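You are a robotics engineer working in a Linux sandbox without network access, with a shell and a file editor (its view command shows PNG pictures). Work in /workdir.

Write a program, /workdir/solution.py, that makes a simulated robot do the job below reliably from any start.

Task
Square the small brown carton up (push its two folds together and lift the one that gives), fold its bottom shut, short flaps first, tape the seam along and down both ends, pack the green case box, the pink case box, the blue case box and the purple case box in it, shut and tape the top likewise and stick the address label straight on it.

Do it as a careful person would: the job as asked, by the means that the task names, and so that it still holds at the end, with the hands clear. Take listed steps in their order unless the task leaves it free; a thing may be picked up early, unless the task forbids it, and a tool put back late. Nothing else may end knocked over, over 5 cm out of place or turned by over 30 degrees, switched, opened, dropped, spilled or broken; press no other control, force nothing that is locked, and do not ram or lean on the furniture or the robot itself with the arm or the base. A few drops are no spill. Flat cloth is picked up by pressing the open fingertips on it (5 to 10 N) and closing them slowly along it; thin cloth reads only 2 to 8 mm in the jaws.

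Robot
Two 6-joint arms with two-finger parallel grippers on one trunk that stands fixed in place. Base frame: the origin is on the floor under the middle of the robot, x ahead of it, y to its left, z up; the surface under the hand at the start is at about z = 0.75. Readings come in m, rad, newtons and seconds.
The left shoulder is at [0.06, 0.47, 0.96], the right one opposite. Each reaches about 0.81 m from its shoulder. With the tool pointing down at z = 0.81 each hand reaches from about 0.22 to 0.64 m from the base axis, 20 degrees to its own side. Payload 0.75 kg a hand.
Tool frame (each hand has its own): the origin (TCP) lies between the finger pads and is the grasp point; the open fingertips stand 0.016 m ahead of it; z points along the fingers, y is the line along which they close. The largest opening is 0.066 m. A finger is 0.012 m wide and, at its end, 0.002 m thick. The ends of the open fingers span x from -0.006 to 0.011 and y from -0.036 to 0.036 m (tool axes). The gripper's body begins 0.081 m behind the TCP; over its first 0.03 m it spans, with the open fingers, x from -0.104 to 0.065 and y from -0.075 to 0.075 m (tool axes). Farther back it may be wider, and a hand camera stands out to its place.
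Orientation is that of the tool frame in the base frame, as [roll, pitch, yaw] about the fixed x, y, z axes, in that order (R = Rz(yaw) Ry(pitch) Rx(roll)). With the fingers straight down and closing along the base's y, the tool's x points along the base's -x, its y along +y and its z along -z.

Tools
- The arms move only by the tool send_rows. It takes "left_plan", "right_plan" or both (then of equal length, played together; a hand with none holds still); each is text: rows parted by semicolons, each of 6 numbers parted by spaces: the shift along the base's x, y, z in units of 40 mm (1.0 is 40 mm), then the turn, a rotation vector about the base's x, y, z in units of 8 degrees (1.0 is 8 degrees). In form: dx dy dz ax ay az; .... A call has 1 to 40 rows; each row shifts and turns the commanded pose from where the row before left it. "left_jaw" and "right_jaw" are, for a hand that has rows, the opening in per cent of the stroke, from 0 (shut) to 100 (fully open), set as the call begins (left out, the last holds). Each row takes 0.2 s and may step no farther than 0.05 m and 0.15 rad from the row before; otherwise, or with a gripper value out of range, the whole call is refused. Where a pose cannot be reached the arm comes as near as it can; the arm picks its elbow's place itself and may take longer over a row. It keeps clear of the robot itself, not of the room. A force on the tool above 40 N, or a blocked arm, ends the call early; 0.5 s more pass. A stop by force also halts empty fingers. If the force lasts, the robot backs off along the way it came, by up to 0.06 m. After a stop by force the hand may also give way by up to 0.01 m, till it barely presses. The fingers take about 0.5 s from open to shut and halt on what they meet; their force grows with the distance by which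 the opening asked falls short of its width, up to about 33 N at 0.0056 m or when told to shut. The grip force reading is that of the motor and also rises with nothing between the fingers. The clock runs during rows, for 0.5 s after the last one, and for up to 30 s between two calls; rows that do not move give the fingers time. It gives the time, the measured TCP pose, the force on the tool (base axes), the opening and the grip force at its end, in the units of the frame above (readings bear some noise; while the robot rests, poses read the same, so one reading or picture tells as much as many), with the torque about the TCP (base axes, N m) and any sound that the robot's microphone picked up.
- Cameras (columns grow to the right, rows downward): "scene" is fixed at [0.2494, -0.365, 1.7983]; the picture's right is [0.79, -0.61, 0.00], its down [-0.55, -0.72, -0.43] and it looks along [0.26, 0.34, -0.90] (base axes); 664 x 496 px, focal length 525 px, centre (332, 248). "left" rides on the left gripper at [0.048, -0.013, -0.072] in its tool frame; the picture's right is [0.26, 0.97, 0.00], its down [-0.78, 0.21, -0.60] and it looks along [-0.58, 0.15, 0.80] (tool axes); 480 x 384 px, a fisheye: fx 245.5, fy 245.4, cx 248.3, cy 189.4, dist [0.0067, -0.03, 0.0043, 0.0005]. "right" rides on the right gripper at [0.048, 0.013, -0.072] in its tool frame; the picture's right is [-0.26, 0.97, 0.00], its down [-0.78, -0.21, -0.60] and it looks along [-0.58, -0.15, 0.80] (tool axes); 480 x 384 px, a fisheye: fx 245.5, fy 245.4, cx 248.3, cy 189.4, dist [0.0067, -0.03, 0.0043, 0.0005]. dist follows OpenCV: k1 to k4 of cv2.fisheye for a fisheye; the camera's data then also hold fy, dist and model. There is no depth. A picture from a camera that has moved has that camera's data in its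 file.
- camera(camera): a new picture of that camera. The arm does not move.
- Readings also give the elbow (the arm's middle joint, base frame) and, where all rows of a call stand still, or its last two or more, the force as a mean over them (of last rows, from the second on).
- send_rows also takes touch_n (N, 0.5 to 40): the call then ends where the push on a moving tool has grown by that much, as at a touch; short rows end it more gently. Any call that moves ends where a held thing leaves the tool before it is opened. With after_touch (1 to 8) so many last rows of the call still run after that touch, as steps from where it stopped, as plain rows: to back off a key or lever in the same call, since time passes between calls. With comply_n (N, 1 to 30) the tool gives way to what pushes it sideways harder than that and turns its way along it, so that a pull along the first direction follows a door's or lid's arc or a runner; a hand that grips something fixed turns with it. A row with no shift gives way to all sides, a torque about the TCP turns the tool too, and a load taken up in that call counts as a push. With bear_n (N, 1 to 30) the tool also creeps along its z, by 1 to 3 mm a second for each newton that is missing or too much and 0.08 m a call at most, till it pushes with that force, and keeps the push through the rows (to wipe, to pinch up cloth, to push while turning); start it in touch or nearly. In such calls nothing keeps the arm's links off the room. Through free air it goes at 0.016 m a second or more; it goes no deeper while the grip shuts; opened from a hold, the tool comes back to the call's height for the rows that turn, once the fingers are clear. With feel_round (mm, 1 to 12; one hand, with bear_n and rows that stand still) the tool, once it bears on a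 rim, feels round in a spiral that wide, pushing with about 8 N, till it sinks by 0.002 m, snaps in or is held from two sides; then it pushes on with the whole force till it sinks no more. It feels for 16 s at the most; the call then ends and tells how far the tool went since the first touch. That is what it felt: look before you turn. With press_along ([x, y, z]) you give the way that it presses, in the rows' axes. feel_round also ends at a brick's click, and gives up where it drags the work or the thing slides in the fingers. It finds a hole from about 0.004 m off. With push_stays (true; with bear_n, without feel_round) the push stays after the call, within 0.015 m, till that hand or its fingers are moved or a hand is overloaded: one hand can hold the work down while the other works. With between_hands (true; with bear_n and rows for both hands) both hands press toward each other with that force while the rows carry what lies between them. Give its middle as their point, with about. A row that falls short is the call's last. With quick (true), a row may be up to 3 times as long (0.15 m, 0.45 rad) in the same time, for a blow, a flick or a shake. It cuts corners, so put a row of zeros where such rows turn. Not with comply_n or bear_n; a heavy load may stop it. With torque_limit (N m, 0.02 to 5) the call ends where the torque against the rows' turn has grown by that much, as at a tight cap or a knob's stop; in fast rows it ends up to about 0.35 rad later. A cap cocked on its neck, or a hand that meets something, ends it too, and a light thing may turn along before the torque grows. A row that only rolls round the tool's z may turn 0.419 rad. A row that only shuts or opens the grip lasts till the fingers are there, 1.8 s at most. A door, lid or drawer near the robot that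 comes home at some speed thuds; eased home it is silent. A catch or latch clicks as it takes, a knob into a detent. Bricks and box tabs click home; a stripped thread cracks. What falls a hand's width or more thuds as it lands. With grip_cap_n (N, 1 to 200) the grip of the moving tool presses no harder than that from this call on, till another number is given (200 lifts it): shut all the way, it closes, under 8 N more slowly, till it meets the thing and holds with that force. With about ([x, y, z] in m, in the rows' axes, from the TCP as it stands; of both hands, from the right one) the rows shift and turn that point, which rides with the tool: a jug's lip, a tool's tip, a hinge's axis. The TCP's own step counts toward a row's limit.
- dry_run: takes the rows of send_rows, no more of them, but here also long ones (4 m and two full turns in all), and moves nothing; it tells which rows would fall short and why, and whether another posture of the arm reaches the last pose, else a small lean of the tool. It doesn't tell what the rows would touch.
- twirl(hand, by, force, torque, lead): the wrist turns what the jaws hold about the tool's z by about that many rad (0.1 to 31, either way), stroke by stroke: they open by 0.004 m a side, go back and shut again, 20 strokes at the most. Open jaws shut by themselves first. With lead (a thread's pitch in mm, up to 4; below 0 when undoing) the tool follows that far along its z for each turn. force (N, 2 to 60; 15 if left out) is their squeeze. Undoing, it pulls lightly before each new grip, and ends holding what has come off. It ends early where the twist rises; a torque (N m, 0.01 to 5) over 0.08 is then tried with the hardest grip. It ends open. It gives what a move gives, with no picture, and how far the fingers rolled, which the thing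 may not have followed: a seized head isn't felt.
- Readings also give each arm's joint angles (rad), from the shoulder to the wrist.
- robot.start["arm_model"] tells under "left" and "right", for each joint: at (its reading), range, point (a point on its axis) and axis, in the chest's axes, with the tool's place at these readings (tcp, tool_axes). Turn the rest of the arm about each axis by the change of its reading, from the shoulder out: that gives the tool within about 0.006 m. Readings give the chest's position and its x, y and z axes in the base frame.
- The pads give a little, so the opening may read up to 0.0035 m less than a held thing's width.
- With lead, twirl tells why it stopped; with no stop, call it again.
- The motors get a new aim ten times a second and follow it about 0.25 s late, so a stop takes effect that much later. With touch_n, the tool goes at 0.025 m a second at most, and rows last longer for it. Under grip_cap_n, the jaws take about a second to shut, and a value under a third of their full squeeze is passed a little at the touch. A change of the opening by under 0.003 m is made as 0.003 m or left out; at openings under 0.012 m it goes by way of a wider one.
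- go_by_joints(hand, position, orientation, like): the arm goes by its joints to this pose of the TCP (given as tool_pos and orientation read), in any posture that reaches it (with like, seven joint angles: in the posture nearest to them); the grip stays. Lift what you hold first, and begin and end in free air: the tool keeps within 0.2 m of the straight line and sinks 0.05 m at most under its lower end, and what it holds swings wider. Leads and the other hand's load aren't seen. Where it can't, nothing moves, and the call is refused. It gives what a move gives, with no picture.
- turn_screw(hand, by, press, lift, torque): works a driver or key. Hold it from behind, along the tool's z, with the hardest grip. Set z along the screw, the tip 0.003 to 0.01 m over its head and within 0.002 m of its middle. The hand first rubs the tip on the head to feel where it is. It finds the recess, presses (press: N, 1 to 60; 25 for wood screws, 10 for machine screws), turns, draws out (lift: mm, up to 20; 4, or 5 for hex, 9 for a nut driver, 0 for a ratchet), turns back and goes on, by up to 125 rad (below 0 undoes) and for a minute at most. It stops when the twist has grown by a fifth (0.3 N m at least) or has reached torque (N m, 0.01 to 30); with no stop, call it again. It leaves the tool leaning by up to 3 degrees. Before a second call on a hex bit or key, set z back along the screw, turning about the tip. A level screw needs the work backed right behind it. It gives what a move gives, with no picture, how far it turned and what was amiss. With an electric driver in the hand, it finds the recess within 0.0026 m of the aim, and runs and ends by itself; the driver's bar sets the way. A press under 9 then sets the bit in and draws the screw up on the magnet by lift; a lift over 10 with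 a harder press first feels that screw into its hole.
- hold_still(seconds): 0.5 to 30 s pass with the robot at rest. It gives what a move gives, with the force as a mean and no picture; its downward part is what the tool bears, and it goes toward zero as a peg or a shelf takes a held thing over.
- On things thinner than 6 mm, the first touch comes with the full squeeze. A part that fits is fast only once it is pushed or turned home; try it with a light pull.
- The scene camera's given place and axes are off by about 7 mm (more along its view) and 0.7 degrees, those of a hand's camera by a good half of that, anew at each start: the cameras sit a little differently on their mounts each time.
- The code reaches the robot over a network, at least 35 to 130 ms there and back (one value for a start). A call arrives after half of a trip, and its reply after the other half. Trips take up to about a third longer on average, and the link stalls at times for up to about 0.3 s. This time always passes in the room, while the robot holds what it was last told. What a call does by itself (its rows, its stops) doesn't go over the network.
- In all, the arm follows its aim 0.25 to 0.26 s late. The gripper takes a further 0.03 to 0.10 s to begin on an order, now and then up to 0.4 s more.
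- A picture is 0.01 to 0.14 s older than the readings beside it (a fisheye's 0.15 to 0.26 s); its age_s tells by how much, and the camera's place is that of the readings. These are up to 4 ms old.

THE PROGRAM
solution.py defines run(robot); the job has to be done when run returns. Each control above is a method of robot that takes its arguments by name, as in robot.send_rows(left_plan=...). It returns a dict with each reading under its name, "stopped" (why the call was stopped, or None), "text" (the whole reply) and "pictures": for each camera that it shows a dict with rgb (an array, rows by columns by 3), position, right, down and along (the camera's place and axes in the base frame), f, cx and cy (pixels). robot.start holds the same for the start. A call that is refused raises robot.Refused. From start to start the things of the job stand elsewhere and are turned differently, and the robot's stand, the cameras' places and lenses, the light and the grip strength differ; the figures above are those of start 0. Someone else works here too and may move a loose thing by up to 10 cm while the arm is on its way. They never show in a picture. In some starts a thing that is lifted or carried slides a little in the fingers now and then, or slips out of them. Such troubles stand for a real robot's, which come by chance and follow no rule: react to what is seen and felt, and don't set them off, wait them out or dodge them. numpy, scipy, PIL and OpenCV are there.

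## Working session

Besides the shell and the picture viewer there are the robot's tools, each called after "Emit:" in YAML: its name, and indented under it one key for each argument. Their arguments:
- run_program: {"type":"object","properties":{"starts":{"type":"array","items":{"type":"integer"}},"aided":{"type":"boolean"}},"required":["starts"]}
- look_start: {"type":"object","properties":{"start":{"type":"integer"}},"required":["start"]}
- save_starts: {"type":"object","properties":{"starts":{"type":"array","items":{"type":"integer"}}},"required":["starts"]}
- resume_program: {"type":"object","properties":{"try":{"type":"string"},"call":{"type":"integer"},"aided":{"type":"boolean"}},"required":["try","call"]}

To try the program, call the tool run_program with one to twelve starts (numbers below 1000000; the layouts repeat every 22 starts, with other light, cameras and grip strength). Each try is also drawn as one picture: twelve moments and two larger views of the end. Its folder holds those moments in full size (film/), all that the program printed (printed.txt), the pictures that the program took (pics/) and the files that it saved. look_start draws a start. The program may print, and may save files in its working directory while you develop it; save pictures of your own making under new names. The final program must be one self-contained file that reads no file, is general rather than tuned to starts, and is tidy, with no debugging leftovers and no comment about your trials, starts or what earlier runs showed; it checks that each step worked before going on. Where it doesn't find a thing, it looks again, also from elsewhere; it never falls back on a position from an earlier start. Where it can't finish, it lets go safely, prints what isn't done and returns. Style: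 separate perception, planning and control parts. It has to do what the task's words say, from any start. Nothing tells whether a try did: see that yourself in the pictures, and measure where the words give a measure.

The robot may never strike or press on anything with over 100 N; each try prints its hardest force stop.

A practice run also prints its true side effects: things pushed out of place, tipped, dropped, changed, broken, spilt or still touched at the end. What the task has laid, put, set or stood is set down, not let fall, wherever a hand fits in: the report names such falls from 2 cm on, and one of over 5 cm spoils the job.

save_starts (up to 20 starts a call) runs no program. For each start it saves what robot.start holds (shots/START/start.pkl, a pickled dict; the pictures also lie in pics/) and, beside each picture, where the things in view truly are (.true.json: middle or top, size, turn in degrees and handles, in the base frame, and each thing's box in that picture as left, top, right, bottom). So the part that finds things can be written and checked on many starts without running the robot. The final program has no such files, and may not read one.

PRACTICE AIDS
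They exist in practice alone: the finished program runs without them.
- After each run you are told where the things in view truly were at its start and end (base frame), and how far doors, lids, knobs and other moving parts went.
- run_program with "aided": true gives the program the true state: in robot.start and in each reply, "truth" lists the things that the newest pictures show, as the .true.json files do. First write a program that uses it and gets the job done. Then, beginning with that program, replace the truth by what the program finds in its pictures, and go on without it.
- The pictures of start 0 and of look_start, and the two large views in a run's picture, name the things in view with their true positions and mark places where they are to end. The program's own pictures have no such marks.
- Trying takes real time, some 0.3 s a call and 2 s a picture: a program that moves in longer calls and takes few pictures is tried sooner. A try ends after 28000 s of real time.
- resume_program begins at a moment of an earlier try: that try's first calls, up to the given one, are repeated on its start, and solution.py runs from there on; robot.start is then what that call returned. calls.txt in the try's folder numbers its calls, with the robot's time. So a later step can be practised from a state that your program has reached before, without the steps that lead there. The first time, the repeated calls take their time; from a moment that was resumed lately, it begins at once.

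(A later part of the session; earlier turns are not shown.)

```bash
cd /workdir && cat final/a_geometry.py final/b_vision.py
```

```text
"""Squares up a flat carton, tapes its bottom, packs four boxes, tapes its top and labels it.

Parts: geometry and the arm's model; perception (edge models fitted to pictures);
planning (hand poses and free ways); control (moves, presses); the steps of the job.
Lengths are in metres, angles in degrees unless they are joint angles or rotation vectors.
"""
import collections
import copy
import functools
import heapq
import itertools
import math
import re

import cv2
import numpy as np
from scipy.linalg import block_diag
from scipy.spatial.distance import cdist
from scipy.spatial.transform import Rotation

# ======================================================================================
# Geometry
# ======================================================================================

X, Y, Z = np.eye(3)
TABLE = 0.75
HANDS = ('left', 'right')
SIDE = {'left': 1, 'right': -1}
OTHER = {'left': 'right', 'right': 'left'}


class Trouble(Exception):
    """A step could not be done."""


def sin(a):
    return math.sin(math.radians(a))


def cos(a):
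    return math.cos(math.radians(a))


def norm(v):
    return float(np.linalg.norm(v))


def unit(v):
    return np.asarray(v, float) / norm(v)


def level(v):
    return unit([v[0], v[1], 0.0])


def heading(v):
    return math.degrees(math.atan2(v[1], v[0]))


def wrap(a, period=360.0):
    return (a + period / 2) % period - period / 2


def rx(a):
    return np.array([[1, 0, 0], [0, cos(a), -sin(a)], [0, sin(a), cos(a)]])


def ry(a):
    return np.array([[cos(a), 0, sin(a)], [0, 1, 0], [-sin(a), 0, cos(a)]])


def rz(a):
    return np.array([[cos(a), -sin(a), 0], [sin(a), cos(a), 0], [0, 0, 1]])


def turn(vector):
    return cv2.Rodrigues(np.asarray(vector, float))[0]


def rotvec(R):
    return Rotation.from_matrix(R).as_rotvec()


def frame(z, y):
    """Axes with the given z, and y as near to the given one as can be."""
    z = unit(z)
    y = unit(y - z * np.dot(y, z))
    return np.column_stack([np.cross(y, z), y, z])


# ---- The arms: six joints each, the last three meeting in the wrist ---------------------

UPPER_ARM = np.array([0.06, 0.0, 0.30])
FOREARM = 0.30
WRIST_TO_TCP = 0.20
LINK_TO_TOOL = np.array([[0, 0, 1], [0, 1, 0], [-1, 0, 0.0]])
JOINT_MIN = np.array([-3.054, -1.815, 0.035, -3.054, -1.832, -3.054])
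JOINT_MAX = np.array([3.054, 1.221, 3.106, 3.054, 2.199, 3.054])


def shoulder(hand):
    return np.array([0.06, 0.47 * SIDE[hand], 0.96])


def chain(hand, q):
    """The tool's pose, and a point on each joint's axis with that axis."""
    way = -SIDE[hand]
    a = np.degrees(q)
    R1 = rz(way * a[0])
    elbow = shoulder(hand) + R1 @ ry(a[1]) @ UPPER_ARM
    R3 = R1 @ ry(a[1] + a[2] - 90)
    wrist = elbow + R3[:, 0] * FOREARM
    R4 = R3 @ rx(way * a[3])
    R6 = R4 @ ry(a[4]) @ rx(way * a[5])
    points = np.array([shoulder(hand), shoulder(hand), elbow, wrist, wrist, wrist])
    axes = np.array([way * Z, R1[:, 1], R1[:, 1], way * R3[:, 0], R4[:, 1], way * R6[:, 0]])
    return (wrist + R6[:, 0] * WRIST_TO_TCP, R6 @ LINK_TO_TOOL), points, axes


def fk(hand, q):
    return chain(hand, q)[0]


def stretch(hand, pose):
    """How far the wrist is from the shoulder."""
    return norm(pose[0] - WRIST_TO_TCP * pose[1][:, 2] - shoulder(hand))


def ik(hand, pose):
    """All joint angles within range that give the pose, elbow up."""
    p, R = pose
    way = -SIDE[hand]
    w = p - WRIST_TO_TCP * R[:, 2] - shoulder(hand)
    out, far, upper = math.hypot(w[0], w[1]), norm(w), norm(UPPER_ARM)
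    if not 0.05 < far < upper + FOREARM:
        return []
    rise = math.atan2(w[2], out) + math.acos((upper ** 2 + far ** 2 - FOREARM ** 2) / (2 * upper * far))
    q2 = math.pi / 2 - rise - math.atan2(UPPER_ARM[0], UPPER_ARM[2])
    dip = math.atan2(upper * math.sin(rise) - w[2], out - upper * math.cos(rise))
    M = (rz(heading(w)) @ ry(math.degrees(dip))).T @ R @ LINK_TO_TOOL.T
    found = []
    for g in (1, -1):
        q = np.array([way * math.radians(heading(w)), q2, dip + math.pi / 2 - q2,
                      way * math.atan2(g * M[1, 0], -g * M[2, 0]),
                      g * math.acos(np.clip(M[0, 0], -1, 1)),
                      way * math.atan2(g * M[0, 1], g * M[0, 2])])
        if (q >= JOINT_MIN).all() and (q <= JOINT_MAX).all():
            found.append(q)
    return found


# ======================================================================================
# Perception: pictures, and edge models fitted to them
# ======================================================================================

# Hues as (log red/green, log blue/green) under white light.
HUES = {'card': (0.20, -0.275), 'tape': (0.40, -0.80), 'red': (0.95, -0.06), 'green': (-0.65, -0.39),
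        'pink': (0.37, 0.21), 'blue': (-0.36, 0.64), 'purple': (0.40, 0.73)}


def ramp(x, low, high):
    return np.clip((x - low) / (high - low), 0, 1)


class View:
    """A picture with its lens and the camera's pose; `fix` (a turn and a shift) corrects that pose."""

    def __init__(self, picture, pose, white=None):
        self.rgb = np.asarray(picture['rgb'])
        self.given, self.fix = pose, np.zeros(6)
        self.focal = np.array([picture['f'], picture.get('fy', picture['f'])])
        self.middle = np.array([picture['cx'], picture['cy']]) - 0.5
        self.lens = np.array(picture['dist'], float) if picture.get('model') == 'fisheye' else None
        self.colour = cv2.GaussianBlur(self.rgb.astype(np.float32), (0, 0), 0.7) + 4
        self.white, bright = self._white(white)
        self.hue = np.log(self.colour[..., ::2] / self.colour[..., 1:2]) - self.white
        self.light = self.colour.mean(2) / bright
        self.maps = {}

    def _white(self, white):
        """The hue of white (found among the lightest pixels unless it is given), and its brightness."""
        c = self.colour[::4, ::4].reshape(-1, 3)
        c = c[c.max(1) < 257]
        hue, dimmest = np.log(c[:, ::2] / c[:, 1:2]), c.min(1)
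        if white is None:
            white = np.median(hue[dimmest >= np.percentile(dimmest, 94)], 0)
        grey = (np.linalg.norm(hue - white, axis=1) < 0.1) & (dimmest > 0.5 * np.percentile(dimmest, 97))
        return white, np.percentile(c[grey].mean(1), 75) if grey.sum() > 50 else 190.0

    def like(self, stuff):
        """For each pixel, from 0 to 1, how much it looks like that stuff."""
        if stuff not in self.maps:
            grey = 1 - ramp(np.linalg.norm(self.hue, axis=2), 0.16, 0.28)
            if stuff == 'dark':
                m = np.maximum(grey * (1 - ramp(self.light, 0.38, 0.50)), 1 - ramp(self.light, 0.10, 0.16))
            elif stuff == 'slate':
                m = grey * (1 - ramp(self.light, 0.55, 0.72))
            elif stuff == 'white':
                m = grey * ramp(self.light, 0.60, 0.85)
            else:
                size = norm(HUES[stuff])
                a, b = unit(HUES[stuff])
                along = self.hue[..., 0] * a + self.hue[..., 1] * b
                across = np.abs(self.hue[..., 0] * b - self.hue[..., 1] * a) / np.maximum(along, 0.1)
                least = 0.62 if stuff == 'tape' else 0.45
                m = (ramp(along / size, least, least + 0.25) * (1 - ramp(across, 0.26, 0.42))
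                     * ramp(self.light, 0.10, 0.18))
            self.maps[stuff] = m.astype(np.float32)
        return self.maps[stuff]

    def discount(self, mask):
        """Takes those pixels as telling nothing about card."""
        self.maps.update(card=self.like('card') * (1 - mask) + mask / 2, dark=np.maximum(self.like('dark'), mask))

    def pose(self, fix=None):
        fix = self.fix if fix is None else fix
        return self.given[0] + fix[3:], turn(fix[:3]) @ self.given[1]

    def _bend(self, angle):
        k, a2 = self.lens, angle * angle
        return 1 + a2 * (k[0] + a2 * (k[1] + a2 * (k[2] + a2 * k[3])))

    def project(self, points, fix=None):
        place, axes = self.pose(fix)
        P = (np.asarray(points, float) - place) @ axes
        if self.lens is None:
            return P[..., :2] / np.maximum(P[..., 2:], 1e-6) * self.focal + self.middle
        r = np.maximum(np.hypot(P[..., 0], P[..., 1]), 1e-9)
        angle = np.minimum(np.arctan2(r, P[..., 2]), 1.7)
        return P[..., :2] * (angle * self._bend(angle) / r)[..., None] * self.focal + self.middle

    def rays(self, pixels, fix=None):
        m = (np.asarray(pixels, float) - self.middle) / self.focal
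        r = np.maximum(np.hypot(m[..., 0], m[..., 1]), 1e-9)
        angle = np.arctan(r) if self.lens is None else r
        if self.lens is not None:
            for _ in range(8):
                angle = np.minimum(r / self._bend(angle), 1.7)
        d = np.concatenate([m * (np.sin(angle) / r)[..., None], np.cos(angle)[..., None]], -1)
        return d @ self.pose(fix)[1].T

    def on_level(self, pixels, height):
        place, d = self.pose()[0], self.rays(pixels)
        return place + d * ((height - place[2]) / np.minimum(d[..., 2], -1e-3))[..., None]

    def shows(self, pixels, margin=4):
        rows, columns = self.light.shape
        inside = ((pixels > margin) & (pixels < [columns - 1 - margin, rows - 1 - margin])).all(-1)
        if self.lens is None:
            return inside
        return inside & (np.linalg.norm(pixels - self.middle, axis=-1) < 0.98 * self.focal[0])

    @staticmethod
    def read(image, pixels):
        """The image's values at the pixels, between them where need be."""
        flat = np.asarray(pixels, np.float32).reshape(-1, 2)
        grid = np.resize(flat, (len(flat) // 1024 + 1, 1024, 2))
        values = cv2.remap(image, grid, None, cv2.INTER_LINEAR).reshape((-1,) + image.shape[2:])
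        return values[:len(flat)].reshape(np.shape(pixels)[:-1] + image.shape[2:])


class Shape:
    """Flat panels, each a corner and two sides at right angles, with its stuff and thickness."""

    def __init__(self, panels, stuff, thick):
        self.panels, self.stuff, self.thick = np.asarray(panels, float), list(stuff), np.asarray(thick, float)
        normals = np.cross(self.panels[:, 1], self.panels[:, 2])
        self.normals = normals / np.linalg.norm(normals, axis=1, keepdims=True)

    @classmethod
    def joined(cls, shapes):
        return cls(np.concatenate([s.panels for s in shapes]), sum((s.stuff for s in shapes), []),
                   np.concatenate([s.thick for s in shapes]))

    @classmethod
    def block(cls, middle, size, stuff='', axes=np.eye(3)):
        sides = axes.T * np.array(size)[:, None]
        corner = np.array(middle) - sides.sum(0) / 2
        return cls([(corner + sides[k] * end, sides[k - 1], sides[k - 2]) for k in range(3) for end in (0, 1)],
                   [stuff] * 6, [0] * 6)

    @classmethod
    def drum(cls, middle, radius, height, stuff, sides=14):
        """A cylinder about z, as a prism whose ends are each a fan of strips."""
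        panels, half, radius = [], math.pi / sides * radius, radius * 0.993
        for k in range(sides):
            out, round_ = rz(360 * k / sides)[:, :2].T
            corner = np.array(middle) + out * radius - round_ * half - Z * height / 2
            panels.append((corner, 2 * half * round_, height * Z))
            if k < sides / 2:
                panels += [(corner + end * height * Z, 2 * half * round_, -2 * radius * out) for end in (0, 1)]
        return cls(panels, [stuff] * len(panels), [0] * len(panels))

    def placed(self, place, axes):
        panels = self.panels @ axes.T
        panels[:, 0] += place
        return Shape(panels, self.stuff, self.thick)

    def points(self, panel, where):
        p = self.panels[panel]
        return p[:, 0] + p[:, 1] * where[:, :1] + p[:, 2] * where[:, 1:]

    def cast(self, origin, rays):
        """For each ray the distance to the first panel that it meets, and which that is (-1: none)."""
        corner = self.panels[:, 0] - origin
        slope = rays @ self.normals.T
        far = (corner * self.normals).sum(1) / np.where(np.abs(slope) < 1e-9, 1e-9, slope)
        hit = far > 0
        for side in (self.panels[:, 1], self.panels[:, 2]):
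            share = (far * (rays @ side.T) - (corner * side).sum(1)) / (side * side).sum(1)
            hit &= (share >= 0) & (share <= 1)
        far = np.where(hit, far, np.inf)
        return far.min(1), np.where(hit.any(1), far.argmin(1), -1)

    def distance(self, points):
        """How far each point is from the nearest panel."""
        corner, square = self.panels[:, 0], 0.0
        for side in (self.panels[:, 1], self.panels[:, 2]):
            length = np.linalg.norm(side, axis=1)
            along = (points @ side.T - (corner * side).sum(1)) / length
            square = square + (along - np.clip(along, 0, length)) ** 2
        square = square + (points @ self.normals.T - (corner * self.normals).sum(1)) ** 2
        return (np.sqrt(square) - self.thick / 2).min(-1)

    def rims(self, spacing):
        """Points along the panels' edges: panel, place on it, and the edge's direction there."""
        lengths = np.linalg.norm(self.panels[:, 1:], axis=2).ravel()
        counts = np.maximum(1, np.round(lengths / spacing)).astype(int)
        side = np.repeat(np.arange(len(counts)), counts)
        share = (np.arange(len(side)) - np.repeat(np.cumsum(counts) - counts, counts) + 0.5) / counts[side]
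        side, share, end = np.tile(side, 2), np.tile(share, 2), np.repeat([0.0, 1.0], len(side))
        where = np.where(side[:, None] % 2, np.column_stack([end, share]), np.column_stack([share, end]))
        return side // 2, where, self.panels[side // 2, 1 + side % 2] / lengths[side, None]


class Edges:
    """The edges of a shape that a view should show, with the stuff on either side of them."""

    def __init__(self, view, shape, fix, spacing=0.008):
        place = view.pose(fix)[0]
        panel, where, along = shape.rims(spacing)
        points = shape.points(panel, where)
        far = np.linalg.norm(points - place, axis=1)
        keep = np.flatnonzero(view.shows(view.project(points, fix)))
        keep = keep[shape.cast(place, (points[keep] - place) / far[keep, None])[0] > far[keep] - 0.002]
        keep = keep[np.unique(np.round(points[keep] * 2000), axis=0, return_index=True)[1]]
        panel, where, points = panel[keep], where[keep], points[keep]
        pixels = view.project(points, fix)
        tangent = view.project(points + 0.001 * along[keep], fix) - pixels
        across = tangent[:, ::-1] * [1, -1] / np.maximum(np.linalg.norm(tangent, axis=1, keepdims=True), 1e-9)
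        rays = [view.rays(pixels + s * across, fix) for s in (-0.7, 0.7)]
        (far_a, a), (far_b, b) = [shape.cast(place, r) for r in rays]
        stuff = np.array(shape.stuff + [''])
        bent = np.abs((shape.normals[a] * shape.normals[b]).sum(1)) < 0.85
        apart = np.abs(np.minimum(far_a, 9) - np.minimum(far_b, 9)) > 0.015
        differ = stuff[a] != stuff[b]
        broad = [stuff[shape.cast(place, view.rays(pixels + s * across, fix))[1]] == stuff[side] for s, side in ((-3, a), (3, b))]
        keep = (differ | ((a != b) & (bent | apart))) & broad[0] & broad[1]
        outward = (rays[1] - rays[0]) * ((b < 0) * 1.0 - (a < 0))[:, None]
        lift = np.sign((outward * shape.normals[panel]).sum(1)) * shape.thick[panel] / 2
        self.view, self.panel, self.where, self.across = view, panel[keep], where[keep], across[keep]
        self.lift, self.sides, self.outline = lift[keep], (stuff[a][keep], stuff[b][keep]), differ[keep]

    def points(self, shape, first=0, chosen=slice(None)):
        """The edge points on that shape, whose panels are counted from `first` on."""
        panel = self.panel[chosen] - first
        return shape.points(panel, self.where[chosen]) + shape.normals[panel] * self.lift[chosen, None]

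    def search(self, pixels, reach):
        """Across each edge: how far off the picture's edge is, how clear it is, and whether an arm hides it."""
        view, steps = self.view, np.arange(-reach - 3, reach + 4)
        spots = pixels[:, None] + steps[None, :, None] * self.across[:, None]
        colour = np.log(view.read(view.colour, spots) + 10)
        change = np.linalg.norm(colour[:, 4:-2] - colour[:, 2:-4], axis=2)
        before, after = slice(1, -5), slice(5, -1)
        agrees = np.zeros(change.shape)
        for stuff in (set(self.sides[0]) | set(self.sides[1])) - {''}:
            like = view.read(view.like(stuff), spots)
            a, b = (self.sides[0] == stuff)[:, None], (self.sides[1] == stuff)[:, None]
            step = (like[:, before] - like[:, after]) * (a * 1.0 - b)
            agrees = np.maximum(agrees, np.where(a & b, like[:, before] * like[:, after], step))
        dark = view.read(view.like('dark'), spots)
        a, b = [~np.isin(side, ('dark', 'slate'))[:, None] for side in self.sides]
        hidden = np.maximum(dark[:, before] * a, dark[:, after] * b)
        score = agrees * (1 - hidden) * change / (change + 0.15) * np.exp(-0.4 * (steps[3:-3] / reach) ** 2)
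        row, best = np.arange(len(score)), score.argmax(1)
        for _ in range(3):
            best = np.clip(best, 1, score.shape[1] - 2)
            left, peak, right = [change[row, best + k] for k in (-1, 0, 1)]
            off = best - reach + np.clip(0.5 * (right - left) / np.maximum(2 * peak - left - right, 1e-6), -0.6, 0.6)
            best = best + np.argmax([left, peak, right], 0) - 1
        return off, ramp(score.max(1), 0.12, 0.35), hidden[:, reach] > 0.5


class Fit:
    """The numbers of some models and a view's fix, fitted to the edges in that view.

    `models` maps names to (build, numbers, indices of the free numbers). The unknowns are the fix and then each
    model's free numbers; `mean` and `covariance` tell what is known of them before, and `state` starts there."""

    def __init__(self, view, models, mean, covariance, reaches, start=None):
        self.view, self.models, self.mean, self.prior = view, models, mean, np.linalg.inv(covariance)
        self.state, self.nudge = (mean if start is None else start).copy(), 0.02 * np.sqrt(np.diag(covariance))
        ends = 6 + np.cumsum([len(free) for _, _, free in models.values()])
        self.slots = {name: np.arange(end - len(models[name][2]), end) for name, end in zip(models, ends)}
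        self.covariance, self.agreed, self.shown = covariance, dict.fromkeys(models, 0), dict.fromkeys(models, 0)
        for reach in reaches:
            self._improve(reach)

    def numbers(self, name, state=None):
        _, numbers, free = self.models[name]
        numbers = np.array(numbers, float)
        numbers[free] = (self.state if state is None else state)[self.slots[name]]
        return numbers

    def match(self, name):
        """The share of the thing's outline, as far as no arm hides it, that lies on an edge in the picture."""
        return self.agreed[name] / max(1, self.shown[name])

    def _improve(self, reach):
        view, fix = self.view, self.state[:6]
        shapes = {name: build(self.numbers(name)) for name, (build, _, _) in self.models.items()}
        whole = Shape.joined(list(shapes.values()))
        edges = Edges(view, whole, fix)
        if not len(edges.panel):
            return
        points = edges.points(whole)
        pixels = view.project(points, fix)
        off, clear, hidden = edges.search(pixels, reach)
        slope, nudges, own, first = np.zeros((len(off), len(self.state))), np.diag(self.nudge), {}, 0
        for j in range(6):
            slope[:, j] = ((view.project(points, fix + nudges[j, :6]) - pixels) * edges.across).sum(1)
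        for name, shape in shapes.items():
            mine = own[name] = (edges.panel >= first) & (edges.panel < first + len(shape.panels))
            for j in self.slots[name] if mine.any() else ():
                moved = edges.points(self.models[name][0](self.numbers(name, self.state + nudges[j])), first, mine)
                slope[mine, j] = ((view.project(moved, fix) - pixels[mine]) * edges.across[mine]).sum(1)
            first += len(shape.panels)
        slope /= self.nudge
        step, left = np.zeros(len(self.state)), off
        for width in np.array([0.6, 0.4, 0.28, 0.2, 0.2]) * max(reach, 4):
            weight = clear * np.where(edges.outline, 1, 0.35) / (1 + (left / width) ** 2) ** 2 / max(1.5, width) ** 2
            self.covariance = np.linalg.inv(slope.T @ (slope * weight[:, None]) + self.prior)
            step = self.covariance @ (slope.T @ (weight * off) + self.prior @ (self.mean - self.state))
            left = off - slope @ step
        self.state += step
        good = (np.abs(left) < 1.6) & (clear > 0.3)
        for name, mine in own.items():
            self.agreed[name] = int((good & mine & edges.outline).sum())
            self.shown[name] = int(((good | ~hidden) & mine & edges.outline).sum())


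def patches(view, stuff, height, radius, count, core=None):
    """The places on a level over the work table where that stuff makes a patch, maybe round a core of another."""
    cell = 0.005
    grid = np.stack(np.broadcast_arrays(*np.ix_(np.arange(0.1, 0.9, cell), np.arange(-0.9, 0.7, cell)), height), -1)
    pixels = view.project(grid)
    usable = view.shows(pixels) & (grid[..., 0] > 0.25)

    def spread(what, share):
        return cv2.GaussianBlur(view.read(view.like(what), pixels) * usable, (0, 0), share * radius / cell)

    score = spread(stuff, 0.55) - spread(stuff, 1.3)
    score *= (spread(core, 0.2) if core else 1) * (np.abs(grid[..., 0] - 0.53) < 0.25)
    found = []
    while len(found) < count and score.max() > 0.02:
        found.append(grid.reshape(-1, 3)[score.argmax()])
        score[np.linalg.norm(grid - found[-1], axis=2) < radius] = 0
    return found


def table_rim(view):
    """The pixels of the wooden rim along the table's front, which has the card's hue."""
    xs, ys, tried = np.arange(0.15, 0.40, 0.002), np.arange(-0.7, 0.5, 0.01), []
    for slope in np.arange(-0.04, 0.041, 0.005):
        pixels = view.project(np.stack(np.broadcast_arrays(xs[:, None] + slope * ys, ys, TABLE), -1))
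        usable = view.shows(pixels) * (1 - view.read(view.like('dark'), pixels))
        share = (view.read(view.like('card'), pixels) * usable).sum(1) / np.maximum(usable.sum(1), 25)
        rise = share[4:] - share[:-4]
        outer = rise[:-25].argmax()
        inner = outer + 5 + rise[outer + 5:outer + 25].argmin()
        tried.append((rise[outer] - rise[inner], slope, xs[outer + 2], xs[inner + 2]))
    _, slope, outer, inner = max(tried)
    x, y, _ = view.on_level(np.indices(view.light.shape)[::-1].transpose(1, 2, 0), TABLE).transpose(2, 0, 1)
    return cv2.dilate(((x - slope * y > outer) & (x - slope * y < inner)).astype(np.float32), np.ones((3, 3)))


def slide_to_fit(view, shape, middle, shift, swing, step=0.008):
    """The level shift and the turn about `middle` that lay the shape's outline best on the picture."""
    edges, stuff = Edges(view, shape, view.fix, 0.014), shape.stuff[0]
    way = ((edges.sides[0] == stuff) & (edges.sides[1] == '')) * 1.0 - ((edges.sides[1] == stuff) & (edges.sides[0] == ''))
    if np.count_nonzero(way) < 6:
        return np.zeros(3)
    points = edges.points(shape)[way != 0]
    blur = 0.6 * step * view.focal[0] / norm(middle - view.pose()[0])
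    image = cv2.GaussianBlur(view.like(stuff), (0, 0), blur)
    pixels, far = view.project(points), np.linalg.norm(points - view.pose()[0], axis=1, keepdims=True)
    out = (view.rays(pixels + 1.2 * blur * (edges.across * way[:, None])[way != 0]) - view.rays(pixels)) * far
    line = np.arange(-round(shift / step), round(shift / step) + 1) * step
    shifts = np.array([(a, b, 0) for a in line for b in line if math.hypot(a, b) <= shift + step / 2])
    turns = round(math.radians(swing) * np.linalg.norm((points - middle)[:, :2], axis=1).max() / step / 1.4)
    best, result = -1.0, np.zeros(3)
    for angle in np.arange(-turns, turns + 1) * swing / max(turns, 1):
        inner, outer = [view.read(image, view.project(middle + (points - middle + s * out) @ rz(angle).T + shifts[:, None]))
                        for s in (-1, 1)]
        score = (inner - outer).mean(1) - 0.15 * np.linalg.norm(shifts, axis=1)
        if score.max() > best:
            best, result = score.max(), np.array([*shifts[score.argmax()][:2], angle])
    return result
```

```bash
cd /workdir && cat final/c_things.py final/d_planning.py
```

```text
# ---- The things of the job; the numbers of each begin with x, y, height and yaw ----------

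CARD = 0.0035
HALF_LENGTH, HALF_WIDTH = 0.120, 0.085
LONG_RIM, SHORT_RIM = 0.0505, 0.047
FLAP = 0.085
TOP, END = LONG_RIM + CARD, HALF_LENGTH + CARD
LEFT, NEAR, RIGHT, FAR = range(4)
CARTON_NUMBERS = {'place': [0, 1], 'lift': 2, 'yaw': 3, 'roll': 4, 'shear': 5, 'upper': [6, 7, 8, 9],
                  'short': [6, 8], 'long': [7, 9], 'lower': [10, 11, 12, 13]}
FLAT_CARTON = [0, 0, 0, 0, -90, -88] + [0] * 8
BOX = np.array([0.100, 0.054, 0.038])
COLOURS = ('green', 'pink', 'blue', 'purple')
LABEL = np.array([0.114, 0.076])
LABEL_ON_FEEDER = np.array([-0.026, 0.0, 0.0752])


class Carton:
    """The carton, from x, y, lift, yaw, roll, shear and the angles of its four upper and four lower flaps.

    At roll 0 it stands on an end, its long way along the yawed y axis. At roll -90 it lies on a long wall with
    the 'upper' flaps toward the robot. Shear is 0 when it is square and -88 when it is flat. A flap is at 0 in
    line with its wall and at 90 when shut. The lowest point is `lift` above the table."""

    def __init__(self, numbers):
        self.numbers = np.array(numbers, float)
        x, y, lift, self.yaw, self.roll, self.shear = self.numbers[:6]
        self.upper, self.lower = self.numbers[6:10], self.numbers[10:]
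        self.along, self.near, self.up = (rz(self.yaw) @ ry(self.roll) @ np.column_stack([Y, -X, Z])).T
        side, end = self.along, self.near * cos(self.shear) - self.along * sin(self.shear)
        end_out = self.along * cos(self.shear) + self.near * sin(self.shear)
        walls = np.array([side * HALF_LENGTH, end * HALF_WIDTH, -side * HALF_LENGTH, -end * HALF_WIDTH])
        out, halves = np.array([end_out, self.near, -end_out, -self.near]), np.roll(walls, -1, 0)
        rims = np.array([[SHORT_RIM], [LONG_RIM]] * 2) * self.up
        panels = [np.stack([walls - halves - rims + out * CARD / 2, 2 * halves, 2 * rims], 1)]
        halves = halves * (1 - 0.003 / np.linalg.norm(halves, axis=1, keepdims=True))
        for way, angles in ((1, self.upper), (-1, self.lower)):
            c, s = np.cos(np.radians(angles))[:, None], np.sin(np.radians(angles))[:, None]
            corner = walls - halves + way * rims + (out * c + way * self.up * s) * CARD / 2
            panels.append(np.stack([corner, 2 * halves, FLAP * (way * self.up * c - out * s)], 1))
        shape = Shape(np.concatenate(panels), ['card'] * 12, [CARD] * 12)
        heights = shape.panels[:, :, 2]
        lowest = (heights[:, 0] + np.minimum(heights[:, 1:], 0).sum(1) - np.abs(shape.normals[:, 2]) * CARD / 2).min()
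        self.middle = np.array([x, y, TABLE + lift - lowest])
        self.shape = shape.placed(self.middle, np.eye(3))
        self.hinges, self.out = self.middle + walls + rims, out

    def at(self, along, near, up):
        return self.middle + self.along * along + self.near * near + self.up * up

    def on_flap(self, flap, angle, radius, gap=0.0):
        """The point over the middle of an upper flap's outer face, were it at that angle, and the face's normal."""
        normal = self.out[flap] * cos(angle) + self.up * sin(angle)
        return self.hinges[flap] + radius * (self.up * cos(angle) - self.out[flap] * sin(angle)) + (CARD + gap) * normal, normal

    def but(self, **changes):
        """The same carton with some of its numbers changed."""
        numbers = self.numbers.copy()
        for name, value in changes.items():
            numbers[CARTON_NUMBERS[name]] = value
        return Carton(numbers)


def carton_doubt(**doubts):
    doubt = np.zeros(14)
    for name, value in doubts.items():
        doubt[CARTON_NUMBERS[name]] = value
    return doubt


def carton_shape(numbers):
    return Carton(numbers).shape


def rigid_pose(numbers):
    """The pose of a rigid thing, from x, y, z, yaw, pitch and roll."""
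    return np.array(numbers[:3]), rz(numbers[3]) @ ry(numbers[4]) @ rx(numbers[5])


def rigid_numbers(pose):
    return np.r_[pose[0], Rotation.from_matrix(pose[1]).as_euler('ZYX', degrees=True)]


def rigid(shape):
    return lambda numbers: shape.placed(*rigid_pose(numbers))


# The tape gun's frame has its origin in the roller; the handle lies along -x, and the tape runs under -y.
GUN_ROLL = np.array([-0.105, 0.0595, 0.0])
GUN_HANDLE = np.array([-0.230, 0.034, 0.0])
GUN_HEIGHT = TABLE + 0.029
GUN = Shape.joined([Shape.drum(GUN_ROLL, 0.054, 0.048, 'tape', 18), Shape.drum(GUN_ROLL, 0.038, 0.050, 'red'),
                    Shape.block(GUN_HANDLE, (0.127, 0.019, 0.029), 'red'), Shape.drum((0, 0, 0), 0.0115, 0.052, 'dark', 8)])
FEEDER = Shape.joined([Shape.block((0.0045, 0, 0.0368), (0.107, 0.118, 0.0736), 'slate'),
                       Shape([(LABEL_ON_FEEDER - [*LABEL / 2, 0], LABEL[0] * X, LABEL[1] * Y)], ['white'], [0])])
SHAPES = {'gun': GUN, 'feeder': FEEDER, **{colour: Shape.block((0, 0, 0), BOX, colour) for colour in COLOURS}}
BUILD = {'carton': carton_shape, **{name: rigid(shape) for name, shape in SHAPES.items()}}


def fit_held(view, name, pose, pivot, doubt, turns):
    """The pose of a held thing as the hand's own camera shows it, or None. It may have shifted and turned about
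    the pivot as far as `doubt` tells (both in its own frame); the search starts from each of the turns."""
    def moved(numbers):
        axes = turn(np.radians(numbers[3:]))
        return pose[0] + pose[1] @ (pivot + numbers[:3] - axes @ pivot), pose[1] @ axes

    models = {name: (lambda numbers: SHAPES[name].placed(*moved(numbers)), np.zeros(6), np.arange(6))}
    covariance = np.diag(np.r_[PICTURE_DOUBT['left'] / 3, doubt] ** 2)
    fits = [Fit(view, models, np.zeros(12), covariance, (26, 18, 12, 8, 5, 4), np.r_[np.zeros(9), start]) for start in turns]
    best = max(fits, key=lambda fit: fit.match(name) * fit.agreed[name])
    return moved(best.numbers(name)) if best.agreed[name] >= 12 and best.match(name) > 0.2 else None


def tape_on(view, carton, face):
    """How much tape the view shows on the carton's top or on an end wall (LEFT, RIGHT): the share of the seam that
    it covers, or how far it reaches down. None if the place is hidden. Tape is what differs from the card beside it."""
    if face == 'top':
        line = np.array([carton.at(along, 0, TOP) for along in np.arange(-0.11, 0.111, 0.004)])
        normal = carton.up
    else:
        normal, depths = carton.out[face], np.arange(0.010, 0.085, 0.002)
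        line = carton.hinges[face] + normal * CARD + carton.up * (TOP - SHORT_RIM - depths[:, None])
    across = np.array([-0.042, 0.042, -0.016, -0.008, 0.008, 0.016])[:, None] * carton.near
    pixels = view.project(line[:, None] + across)
    hue, light = view.read(view.hue, pixels), view.read(view.light, pixels)
    usable = (view.shows(pixels) & (view.read(view.like('dark'), pixels) < 0.5)).all(1)
    usable &= (view.read(view.like('card'), pixels[:, :2]) > 0.3).all(1)
    if unit(view.pose()[0] - line.mean(0)) @ normal < 0.25 or usable.mean() < 0.7:
        return None
    differs = ((np.linalg.norm(hue[:, 2:] - hue[:, :2].mean(1, keepdims=True), axis=2) > 0.17)
               | (light[:, 2:] > 1.25 * light[:, :2].max(1, keepdims=True)))
    taped = differs.mean(1)[usable] >= 0.5
    if face == 'top':
        return taped.mean()
    return np.r_[0, depths[usable]][np.r_[0, np.cumsum(np.where(taped, 1, -2))].argmax()]


# ---- What is known -----------------------------------------------------------------------

JOINT_DOUBT = np.radians([1.2, 0.7, 0.9, 3.0, 2.0, 3.0])
JOINT_DRIFT = math.radians(0.05)
MOUNT_DOUBT = np.r_[np.radians([0.45] * 3), [0.004] * 3]
SCENE_DOUBT = np.r_[np.radians([0.7] * 3), [0.009] * 3]
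PICTURE_DOUBT = {'left': np.r_[np.radians([0.3] * 3), [0.0015] * 3], 'scene': np.r_[np.radians([0.03] * 3), [0.0005] * 3]}
PICTURE_DOUBT['right'] = PICTURE_DOUBT['left']


class World:
    """One estimate, as a Kalman filter, of the joints' offsets, the cameras' mounts and the things' numbers."""

    def __init__(self):
        self.mean, self.covariance = np.zeros(0), np.zeros((0, 0))
        self.slots, self.things, self.whites, self.rim = {}, {}, {}, None
        self._add('scene', np.zeros(6), SCENE_DOUBT)
        for hand in HANDS:
            self._add(hand, np.zeros(12), np.r_[JOINT_DOUBT, MOUNT_DOUBT])

    def _add(self, name, values, doubt):
        self.slots[name] = len(self.mean) + np.arange(len(values))
        self.mean = np.r_[self.mean, values]
        self.covariance = block_diag(self.covariance, np.diag(np.square(doubt)))

    def forget(self, name):
        if self.things.pop(name, None):
            kept = np.delete(np.arange(len(self.mean)), self.slots.pop(name))
            self.mean, self.covariance = self.mean[kept], self.covariance[np.ix_(kept, kept)]
            self.slots = {other: np.searchsorted(kept, slot) for other, slot in self.slots.items()}

    def expect(self, name, numbers, doubt):
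        """Sets a thing's numbers anew, each with how far it may be off (0: not at all)."""
        self.forget(name)
        free = np.flatnonzero(doubt)
        self.things[name] = (np.array(numbers, float), free)
        self._add(name, np.array(numbers, float)[free], np.array(doubt, float)[free])

    def __contains__(self, name):
        return name in self.things

    def __getitem__(self, name):
        numbers, free = self.things[name]
        numbers = numbers.copy()
        numbers[free] = self.mean[self.slots[name]]
        return numbers

    def doubt(self, name):
        numbers, free = self.things[name]
        doubt = np.zeros(len(numbers))
        doubt[free] = np.sqrt(np.diag(self.covariance)[self.slots[name]])
        return doubt

    def shape(self, name):
        return BUILD[name](self[name])

    def offsets(self, hand):
        """What has to be added to an arm's joint readings."""
        return self.mean[self.slots[hand][:6]]

    def unsure(self, hand):
        """The greatest doubt, in degrees, that is left about an arm's offsets."""
        return math.degrees(math.sqrt(np.diag(self.covariance)[self.slots[hand][:6]].max()))

    def view(self, camera, picture, joints=None):
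        """The picture at the camera's estimated pose. Its `lever` tells how that pose hangs on the estimate."""
        u, _, vt = np.linalg.svd(np.column_stack([picture['right'], picture['down'], picture['along']]))
        place, axes, own = np.array(picture['position'], float), u @ vt, self.mean[self.slots[camera]]
        if camera == 'scene':
            place, axes, lever = place + own[3:], turn(own[:3]) @ axes, np.eye(6)
        else:
            read_at, read_axes = fk(camera, joints)
            (at, tool), points, joint_axes = chain(camera, joints + own[:6])
            place = at + tool @ (read_axes.T @ (place - read_at) + own[9:])
            axes = tool @ turn(own[6:9]) @ read_axes.T @ axes
            lever = np.hstack([np.vstack([joint_axes.T, np.cross(joint_axes, place - points).T]), block_diag(tool, tool)])
        view = View(picture, (place, axes), self.whites.get(camera))
        view.camera, view.lever = camera, lever
        self.whites[camera] = view.white
        if camera == 'scene':
            self.rim = table_rim(view) if self.rim is None else self.rim
            view.discount(self.rim)
        return view

    def _fit(self, view, names, reaches=None, start=None):
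        """A fit of those things to the view; also how its unknowns hang on the estimate, and their covariance."""
        link = np.zeros((6, len(self.mean)))
        link[:, self.slots[view.camera]] = view.lever
        slots = np.concatenate([self.slots[name] for name in names])
        link = np.vstack([link, np.eye(len(self.mean))[slots]])
        covariance = link @ self.covariance @ link.T
        covariance[:6, :6] += np.diag(PICTURE_DOUBT[view.camera] ** 2)
        if reaches is None:
            unsure = view.focal[0] * math.sqrt(np.trace(covariance[:3, :3])) > 6 or max(self.doubt(n)[4:].max() for n in names) > 3.5
            reaches = ((24, 16) if unsure else ()) + (12, 8, 5, 3, 3)
        mean = np.r_[np.zeros(6), self.mean[slots]]
        models = {name: (BUILD[name], self[name], self.things[name][1]) for name in names}
        state = np.concatenate([view.fix] + [(start or {}).get(n, self[n])[self.things[n][1]] for n in names])
        return Fit(view, models, mean, covariance, reaches, state), link, covariance

    def _slid(self, view, name):
        """The thing's numbers, with its place and yaw searched for as widely as they are in doubt."""
        numbers, doubt, shape = self[name], self.doubt(name), self.shape(name)
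        if doubt[:2].max() > 0.007:
            middle = np.r_[numbers[:2], shape.panels[:, 0, 2].mean()]
            numbers[[0, 1, 3]] += slide_to_fit(view, shape, middle, 2.5 * doubt[:2].max(), min(90, 2.5 * doubt[3]))
        return numbers

    def learn(self, view):
        """Takes in a view. Gives for each thing True (seen), False (not where it should be) or None (hidden)."""
        verdict, names = {}, list(self.things)
        if view.camera in HANDS:
            self.covariance[self.slots[view.camera][:6], self.slots[view.camera][:6]] += JOINT_DRIFT ** 2
        start = {name: self._slid(view, name) for name in names}
        while names:
            fit, link, before = self._fit(view, names, start=start)
            doubtful = [name for name in names if fit.match(name) < 0.5 and fit.shown[name]]
            if not doubtful:
                verdict.update({name: fit.agreed[name] >= 14 or None for name in names})
                gain = self.covariance @ link.T @ np.linalg.inv(before)
                self.mean = self.mean + gain @ (fit.state - fit.mean)
                self.covariance = self.covariance - gain @ (before - fit.covariance) @ gain.T
                view.fix = fit.state[:6].copy()
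                break
            if max(fit.agreed[name] * (name not in doubtful) for name in names) < 40:
                doubtful = [min(doubtful, key=fit.match)]
            verdict.update({name: False if fit.shown[name] >= 20 else None for name in doubtful})
            names = [name for name in names if name not in doubtful]
        return verdict

    def best_guess(self, view, name, guesses, doubt):
        """Fits each guess at a thing's numbers to the view; gives the best numbers, or None if none will do."""
        trial, best, numbers = copy.deepcopy(self), 0.0, None
        for guess in guesses:
            trial.expect(name, guess, doubt)
            fit = trial._fit(view, [name], (10, 6, 4, 3), {name: trial._slid(view, name)})[0]
            score = fit.match(name) ** 3 * fit.agreed[name]
            if score > best and fit.match(name) > 0.65 and fit.agreed[name] >= 20:
                best, numbers = score, fit.numbers(name)
        return numbers

    def find(self, view, name):
        """Looks all over a view for a thing that lies on the table. Tells whether it was found."""
        if name == 'carton':
            last = Carton(self[name] if name in self else FLAT_CARTON)
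            doubt = np.maximum(carton_doubt(place=0.04, yaw=14), self.doubt(name) if name in self else 0)
            guesses = [last.but(place=at[:2], yaw=last.yaw + swing).numbers for swing in (0, -50, 50)
                       for at in patches(view, 'card', last.middle[2], 0.20, 1)]
        elif name == 'gun':
            doubt = [0.007, 0.007, 0, 10, 0, 0]
            guesses = [[*(at - rz(yaw) @ GUN_ROLL)[:2], GUN_HEIGHT, yaw, 0, 0] for yaw in range(0, 360, 20)
                       for at in patches(view, 'tape', TABLE + 0.05, 0.08, 1, 'red')]
        elif name == 'feeder':
            doubt = [0.018, 0.018, 0, 10, 0, 0]
            guesses = [[*at[:2], TABLE, yaw, 0, 0] for at in patches(view, 'slate', TABLE + 0.07, 0.10, 5, 'white')
                       for yaw in (-20, 20)]
        else:
            doubt = [0.016, 0.016, 0, 40, 0, 0]
            guesses = [[*at[:2], TABLE + BOX[2] / 2, 0, 0, 0] for at in patches(view, name, TABLE + 0.035, 0.06, 3, 'white')]
        numbers = self.best_guess(view, name, guesses, doubt)
        if numbers is not None:
            self.expect(name, numbers, doubt)
        return numbers is not None


# ======================================================================================
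# Planning: hand poses, and ways that keep clear of the room
# ======================================================================================

TIP = 0.016
WIDE = 0.066
REACH = 0.588
FURNITURE = Shape.joined([Shape.block((-0.13, 0, 0.73), (0.60, 1.6, 0.20)), Shape.block((-0.35, 0, 1.3), (0.2, 0.2, 1.0)),
                          Shape.block((0.90, -0.2, 0.88), (0.24, 1.0, 0.27)), Shape.block((0.4, -1.0, 1.2), (1.2, 0.1, 1.0))])
GUN_BALLS = np.array([[*GUN_ROLL + rz(a) @ X * 0.03, 0.033] for a in range(0, 360, 60)]
                     + [[x, 0.034, 0, 0.018] for x in np.arange(-0.28, -0.16, 0.025)]
                     + [[x, y, z, 0.014] for x, y in ((0, 0), (-0.012, 0.02), (-0.04, 0.015)) for z in (-0.015, 0.015)])
BOX_BALLS = np.array([[x, y, 0, 0.022] for x in (-0.033, 0, 0.033) for y in (-0.011, 0.011)])


class NoRoom(Trouble):
    """No way was found for a move."""


def hand_balls(hand, opening):
    """The hand as balls (x, y, z, radius) in the tool's frame."""
    balls = [(x, y, -0.085, 0.016) for x in (-0.01, 0.01) for y in np.linspace(-0.06, 0.06, 7)]
    balls += [(0, 0, z, 0.036) for z in (-0.125, -0.16, -0.20)]
    balls += [(0.047, -0.013 * SIDE[hand], -0.083, 0.019), (-0.05, 0, -0.118, 0.02)]
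    balls += [(-0.085, y, -0.122, 0.026) for y in (-0.008, 0.008)]
    for back in (0.002, 0.011, 0.022, 0.035, 0.050, 0.068):
        radius = 0.001 + 0.19 * back
        balls += [(x * (0.006 + 0.285 * back - radius), y * (opening / 2 + radius), TIP - back, radius)
                  for x in (-1, 1) for y in (-1, 1)]
    return np.array(balls)


def hand_gap(hand, pose, shape, opening, behind=0.01):
    """How near the hand, from so far behind its grasp point on, comes to a shape."""
    balls = hand_balls(hand, opening)
    balls = placed_balls(balls[balls[:, 2] < -behind], pose)
    return (shape.distance(balls[:, :3]) - balls[:, 3]).min()


def placed_balls(balls, pose):
    return np.column_stack([pose[0] + balls[:, :3] @ pose[1].T, balls[:, 3]])


def arm_balls(hand, q, balls):
    """The hand's balls at these joint angles, and seven more along the forearm and the upper arm."""
    pose, points, _ = chain(hand, q)
    base, elbow, wrist = points[1:4]
    links = [[*elbow + (wrist - elbow) * share, 0.032] for share in (0.82, 0.62, 0.42, 0.2)]
    links += [[*base + (elbow - base) * share, 0.05] for share in (1.0, 0.7, 0.4)]
    return np.vstack([placed_balls(balls, pose), links])


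def gaps(balls, others):
    """How far each ball is from the nearest of the others."""
    return (cdist(balls[:, :3], others[:, :3]) - others[:, 3]).min(1) - balls[:, 3]


class Room:
    """What an arm, with these balls for its hand and load, has to keep clear of. `top` is the direction in the
    tool's frame of the load's upper side, which may not be turned down."""

    def __init__(self, hand, balls, shapes, other_arm=None, top=None):
        self.hand, self.balls, self.other_arm, self.top = hand, balls, other_arm, top
        self.shape = Shape.joined([FURNITURE, *shapes])

    def clearance(self, q):
        if self.top is not None and fk(self.hand, q)[1][2] @ self.top < -0.2:
            return -1.0
        balls = arm_balls(self.hand, q, self.balls)
        least = (self.shape.distance(balls[:, :3]) - balls[:, 3]).min()
        outer = balls[:len(self.balls)][np.hypot(self.balls[:, 0], self.balls[:, 1]) > 0.045]
        least = min(least, gaps(outer, balls[-7:]).min() + 0.015, (balls[:, 2] - balls[:, 3]).min() - TABLE)
        if self.other_arm is not None:
            least = min(least, gaps(balls, self.other_arm).min() - 0.008)
        return least


def clear_options(hand, make, options, shapes, opening, least=0.004, behind=0.01):
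    """Those options at whose poses the hand keeps clear of the shapes, one for each pose; tight ones cost more."""
    kept = []
    for cost, *arguments in options:
        gap = min(hand_gap(hand, pose[:2], shape, opening, behind) for pose, shape in zip(make(*arguments), shapes))
        if gap >= least:
            kept.append((cost + max(0, 1 - (gap - least) / 0.01), *arguments))
    return kept


def with_tip(tip, axes, across=0.0):
    """The pose that has its fingertip there; `across` picks a point off the middle, along the tool's y."""
    return np.array(tip) - axes @ [0, across, TIP], axes


def tip_of(pose):
    return pose[0] + pose[1][:, 2] * TIP


def shifted(pose, by):
    return (pose[0] + by, *pose[1:])


def compose(outer, inner):
    return outer[0] + outer[1] @ inner[0], outer[1] @ inner[1]


def inverse(pose):
    return -pose[1].T @ pose[0], pose[1].T


def pointing(way, pitch, roll=0):
    """Axes of a hand that points along a level direction, pitched down; unrolled, its jaws close level."""
    return frame(way * cos(pitch) - Z * sin(pitch), np.cross(Z, way)) @ rz(roll)


def between(a, b, share):
    return a[0] + (b[0] - a[0]) * share, turn(rotvec(b[1] @ a[1].T) * share) @ a[1]


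def nearest(hand, pose, q):
    """The joint angles for a pose that lie nearest to q, or None."""
    return min(ik(hand, pose[:2]), key=lambda found: np.abs(found - q).sum(), default=None)


def strain(hand, q):
    """From 0 up: how near joint angles come to their limits, to a straight wrist and to full reach."""
    to_limit = min((q - JOINT_MIN).min(), (JOINT_MAX - q).min())
    return (max(0, 1 - to_limit / 0.3) ** 2 + max(0, 1 - abs(q[4]) / 0.4) ** 2
            + max(0, (stretch(hand, fk(hand, q)) - 0.54) / 0.06) ** 2)


def postures(hand, poses):
    """Every run of joint angles that follows the poses without a jump."""
    dense = [poses[0][:2]]
    for a, b in zip(poses, poses[1:]):
        count = math.ceil(max(norm(b[0] - a[0]) / 0.04, norm(rotvec(b[1] @ a[1].T)) / 0.25, 1e-3))
        dense += [between(a, b, (k + 1) / count) for k in range(count)]
    for first in ik(hand, dense[0]):
        run = [first]
        for pose in dense[1:]:
            q = nearest(hand, pose, run[-1])
            if q is None or np.abs(q - run[-1]).max() > 0.9 or stretch(hand, pose) > REACH:
                break
            run.append(q)
        else:
            yield run


def choose(room, make, options, now, least=0.004, roomy=0.02):
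    """Each option is a cost and the arguments from which `make` makes poses. Gives the arguments of the
    best one that the arm can follow in the clear, the joint angles with which it begins, and its whole cost."""
    hand = room.hand
    runs = [(cost + 2 * max(strain(hand, q) for q in run) + 0.06 * np.abs(run[0] - now).sum(), run, arguments)
            for cost, *arguments in options for run in postures(hand, make(*arguments))]
    best, result = np.inf, None
    for cost, run, arguments in sorted(runs, key=lambda r: r[0]):
        if cost >= best:
            break
        clearance = min(room.clearance(q) for q in run)
        cost += 2 * max(0, 1 - (clearance - least) / roomy) ** 2
        if clearance >= least and cost < best:
            best, result = cost, (arguments, run[0], cost)
    if result is None:
        raise NoRoom(f'the {hand} hand has no room for the next move')
    return result


def free_way(room, start, goal, margin=0.025):
    """Joint angles to pass on the way from start to goal. Near either end less than the margin will do."""
    hand, rng = room.hand, np.random.default_rng(0)
    ends = [(fk(hand, q), min(margin, room.clearance(q))) for q in (start, goal)]

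    def clear(a, b):
        count = math.ceil(max((np.abs(b - a) * [6, 6, 5, 2, 2, 1.5]).max() / 0.2, 1))
        for q in np.linspace(a, b, count + 1)[rng.permutation(count + 1)]:
            at = fk(hand, q)[0]
            if room.clearance(q) < min([margin] + [c + 0.2 * norm(at - pose[0]) for pose, c in ends]) - 0.002:
                return False
        return True

    stops = [start, goal]
    for (pose, _), q in zip(ends, (start, goal)):
        for back, up in ((0, 0.07), (0.06, 0), (0.05, 0.14), (0.12, 0.04)):
            stops.append(nearest(hand, shifted(pose, Z * up - pose[1][:, 2] * back), q))
    stops = stops[:2] + [q for q in stops[2:] if q is not None and stretch(hand, fk(hand, q)) < REACH]
    for extra in (0, 25, 60):
        for _ in range(extra):
            q = start + (goal - start) * rng.random() + rng.normal(size=6) * [0.35, 0.35, 0.35, 0.3, 0.4, 0.3]
            q = np.clip(q - [0, 0.25, 0.1, 0, 0, 0], JOINT_MIN + 0.1, JOINT_MAX - 0.1)
            if room.clearance(q) > margin and stretch(hand, fk(hand, q)) < 0.58:
                stops.append(q)
        length = cdist(stops, stops, 'minkowski', w=[4, 4, 3, 1, 1, 0.4])
        queue, done = [(length[0, 1], 0.0, (0,))], set()
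        while queue:
            _, gone, way = heapq.heappop(queue)
            if way[-1] in done or (len(way) > 1 and not clear(stops[way[-2]], stops[way[-1]])):
                continue
            if way[-1] == 1:
                return [stops[i] for i in way[1:]]
            done.add(way[-1])
            for i in set(range(len(stops))) - done:
                further = gone + length[way[-1], i] + 0.1
                heapq.heappush(queue, (further + length[i, 1], further, way + (i,)))
    raise NoRoom(f'the {hand} arm finds no free way')


def looking(hand, target, distance, bearing, elevation, roll=0):
    """The pose from which the hand's camera sees the target clear of the fingers, from that bearing."""
    sight = unit([-0.33, 0.09 * SIDE[hand], 0.94])
    towards = pointing(-rz(bearing) @ X, elevation, roll)
    axes = towards @ frame(sight, Y).T
    return target - towards[:, 2] * distance - axes @ [0.048, -0.013 * SIDE[hand], -0.072], axes
```

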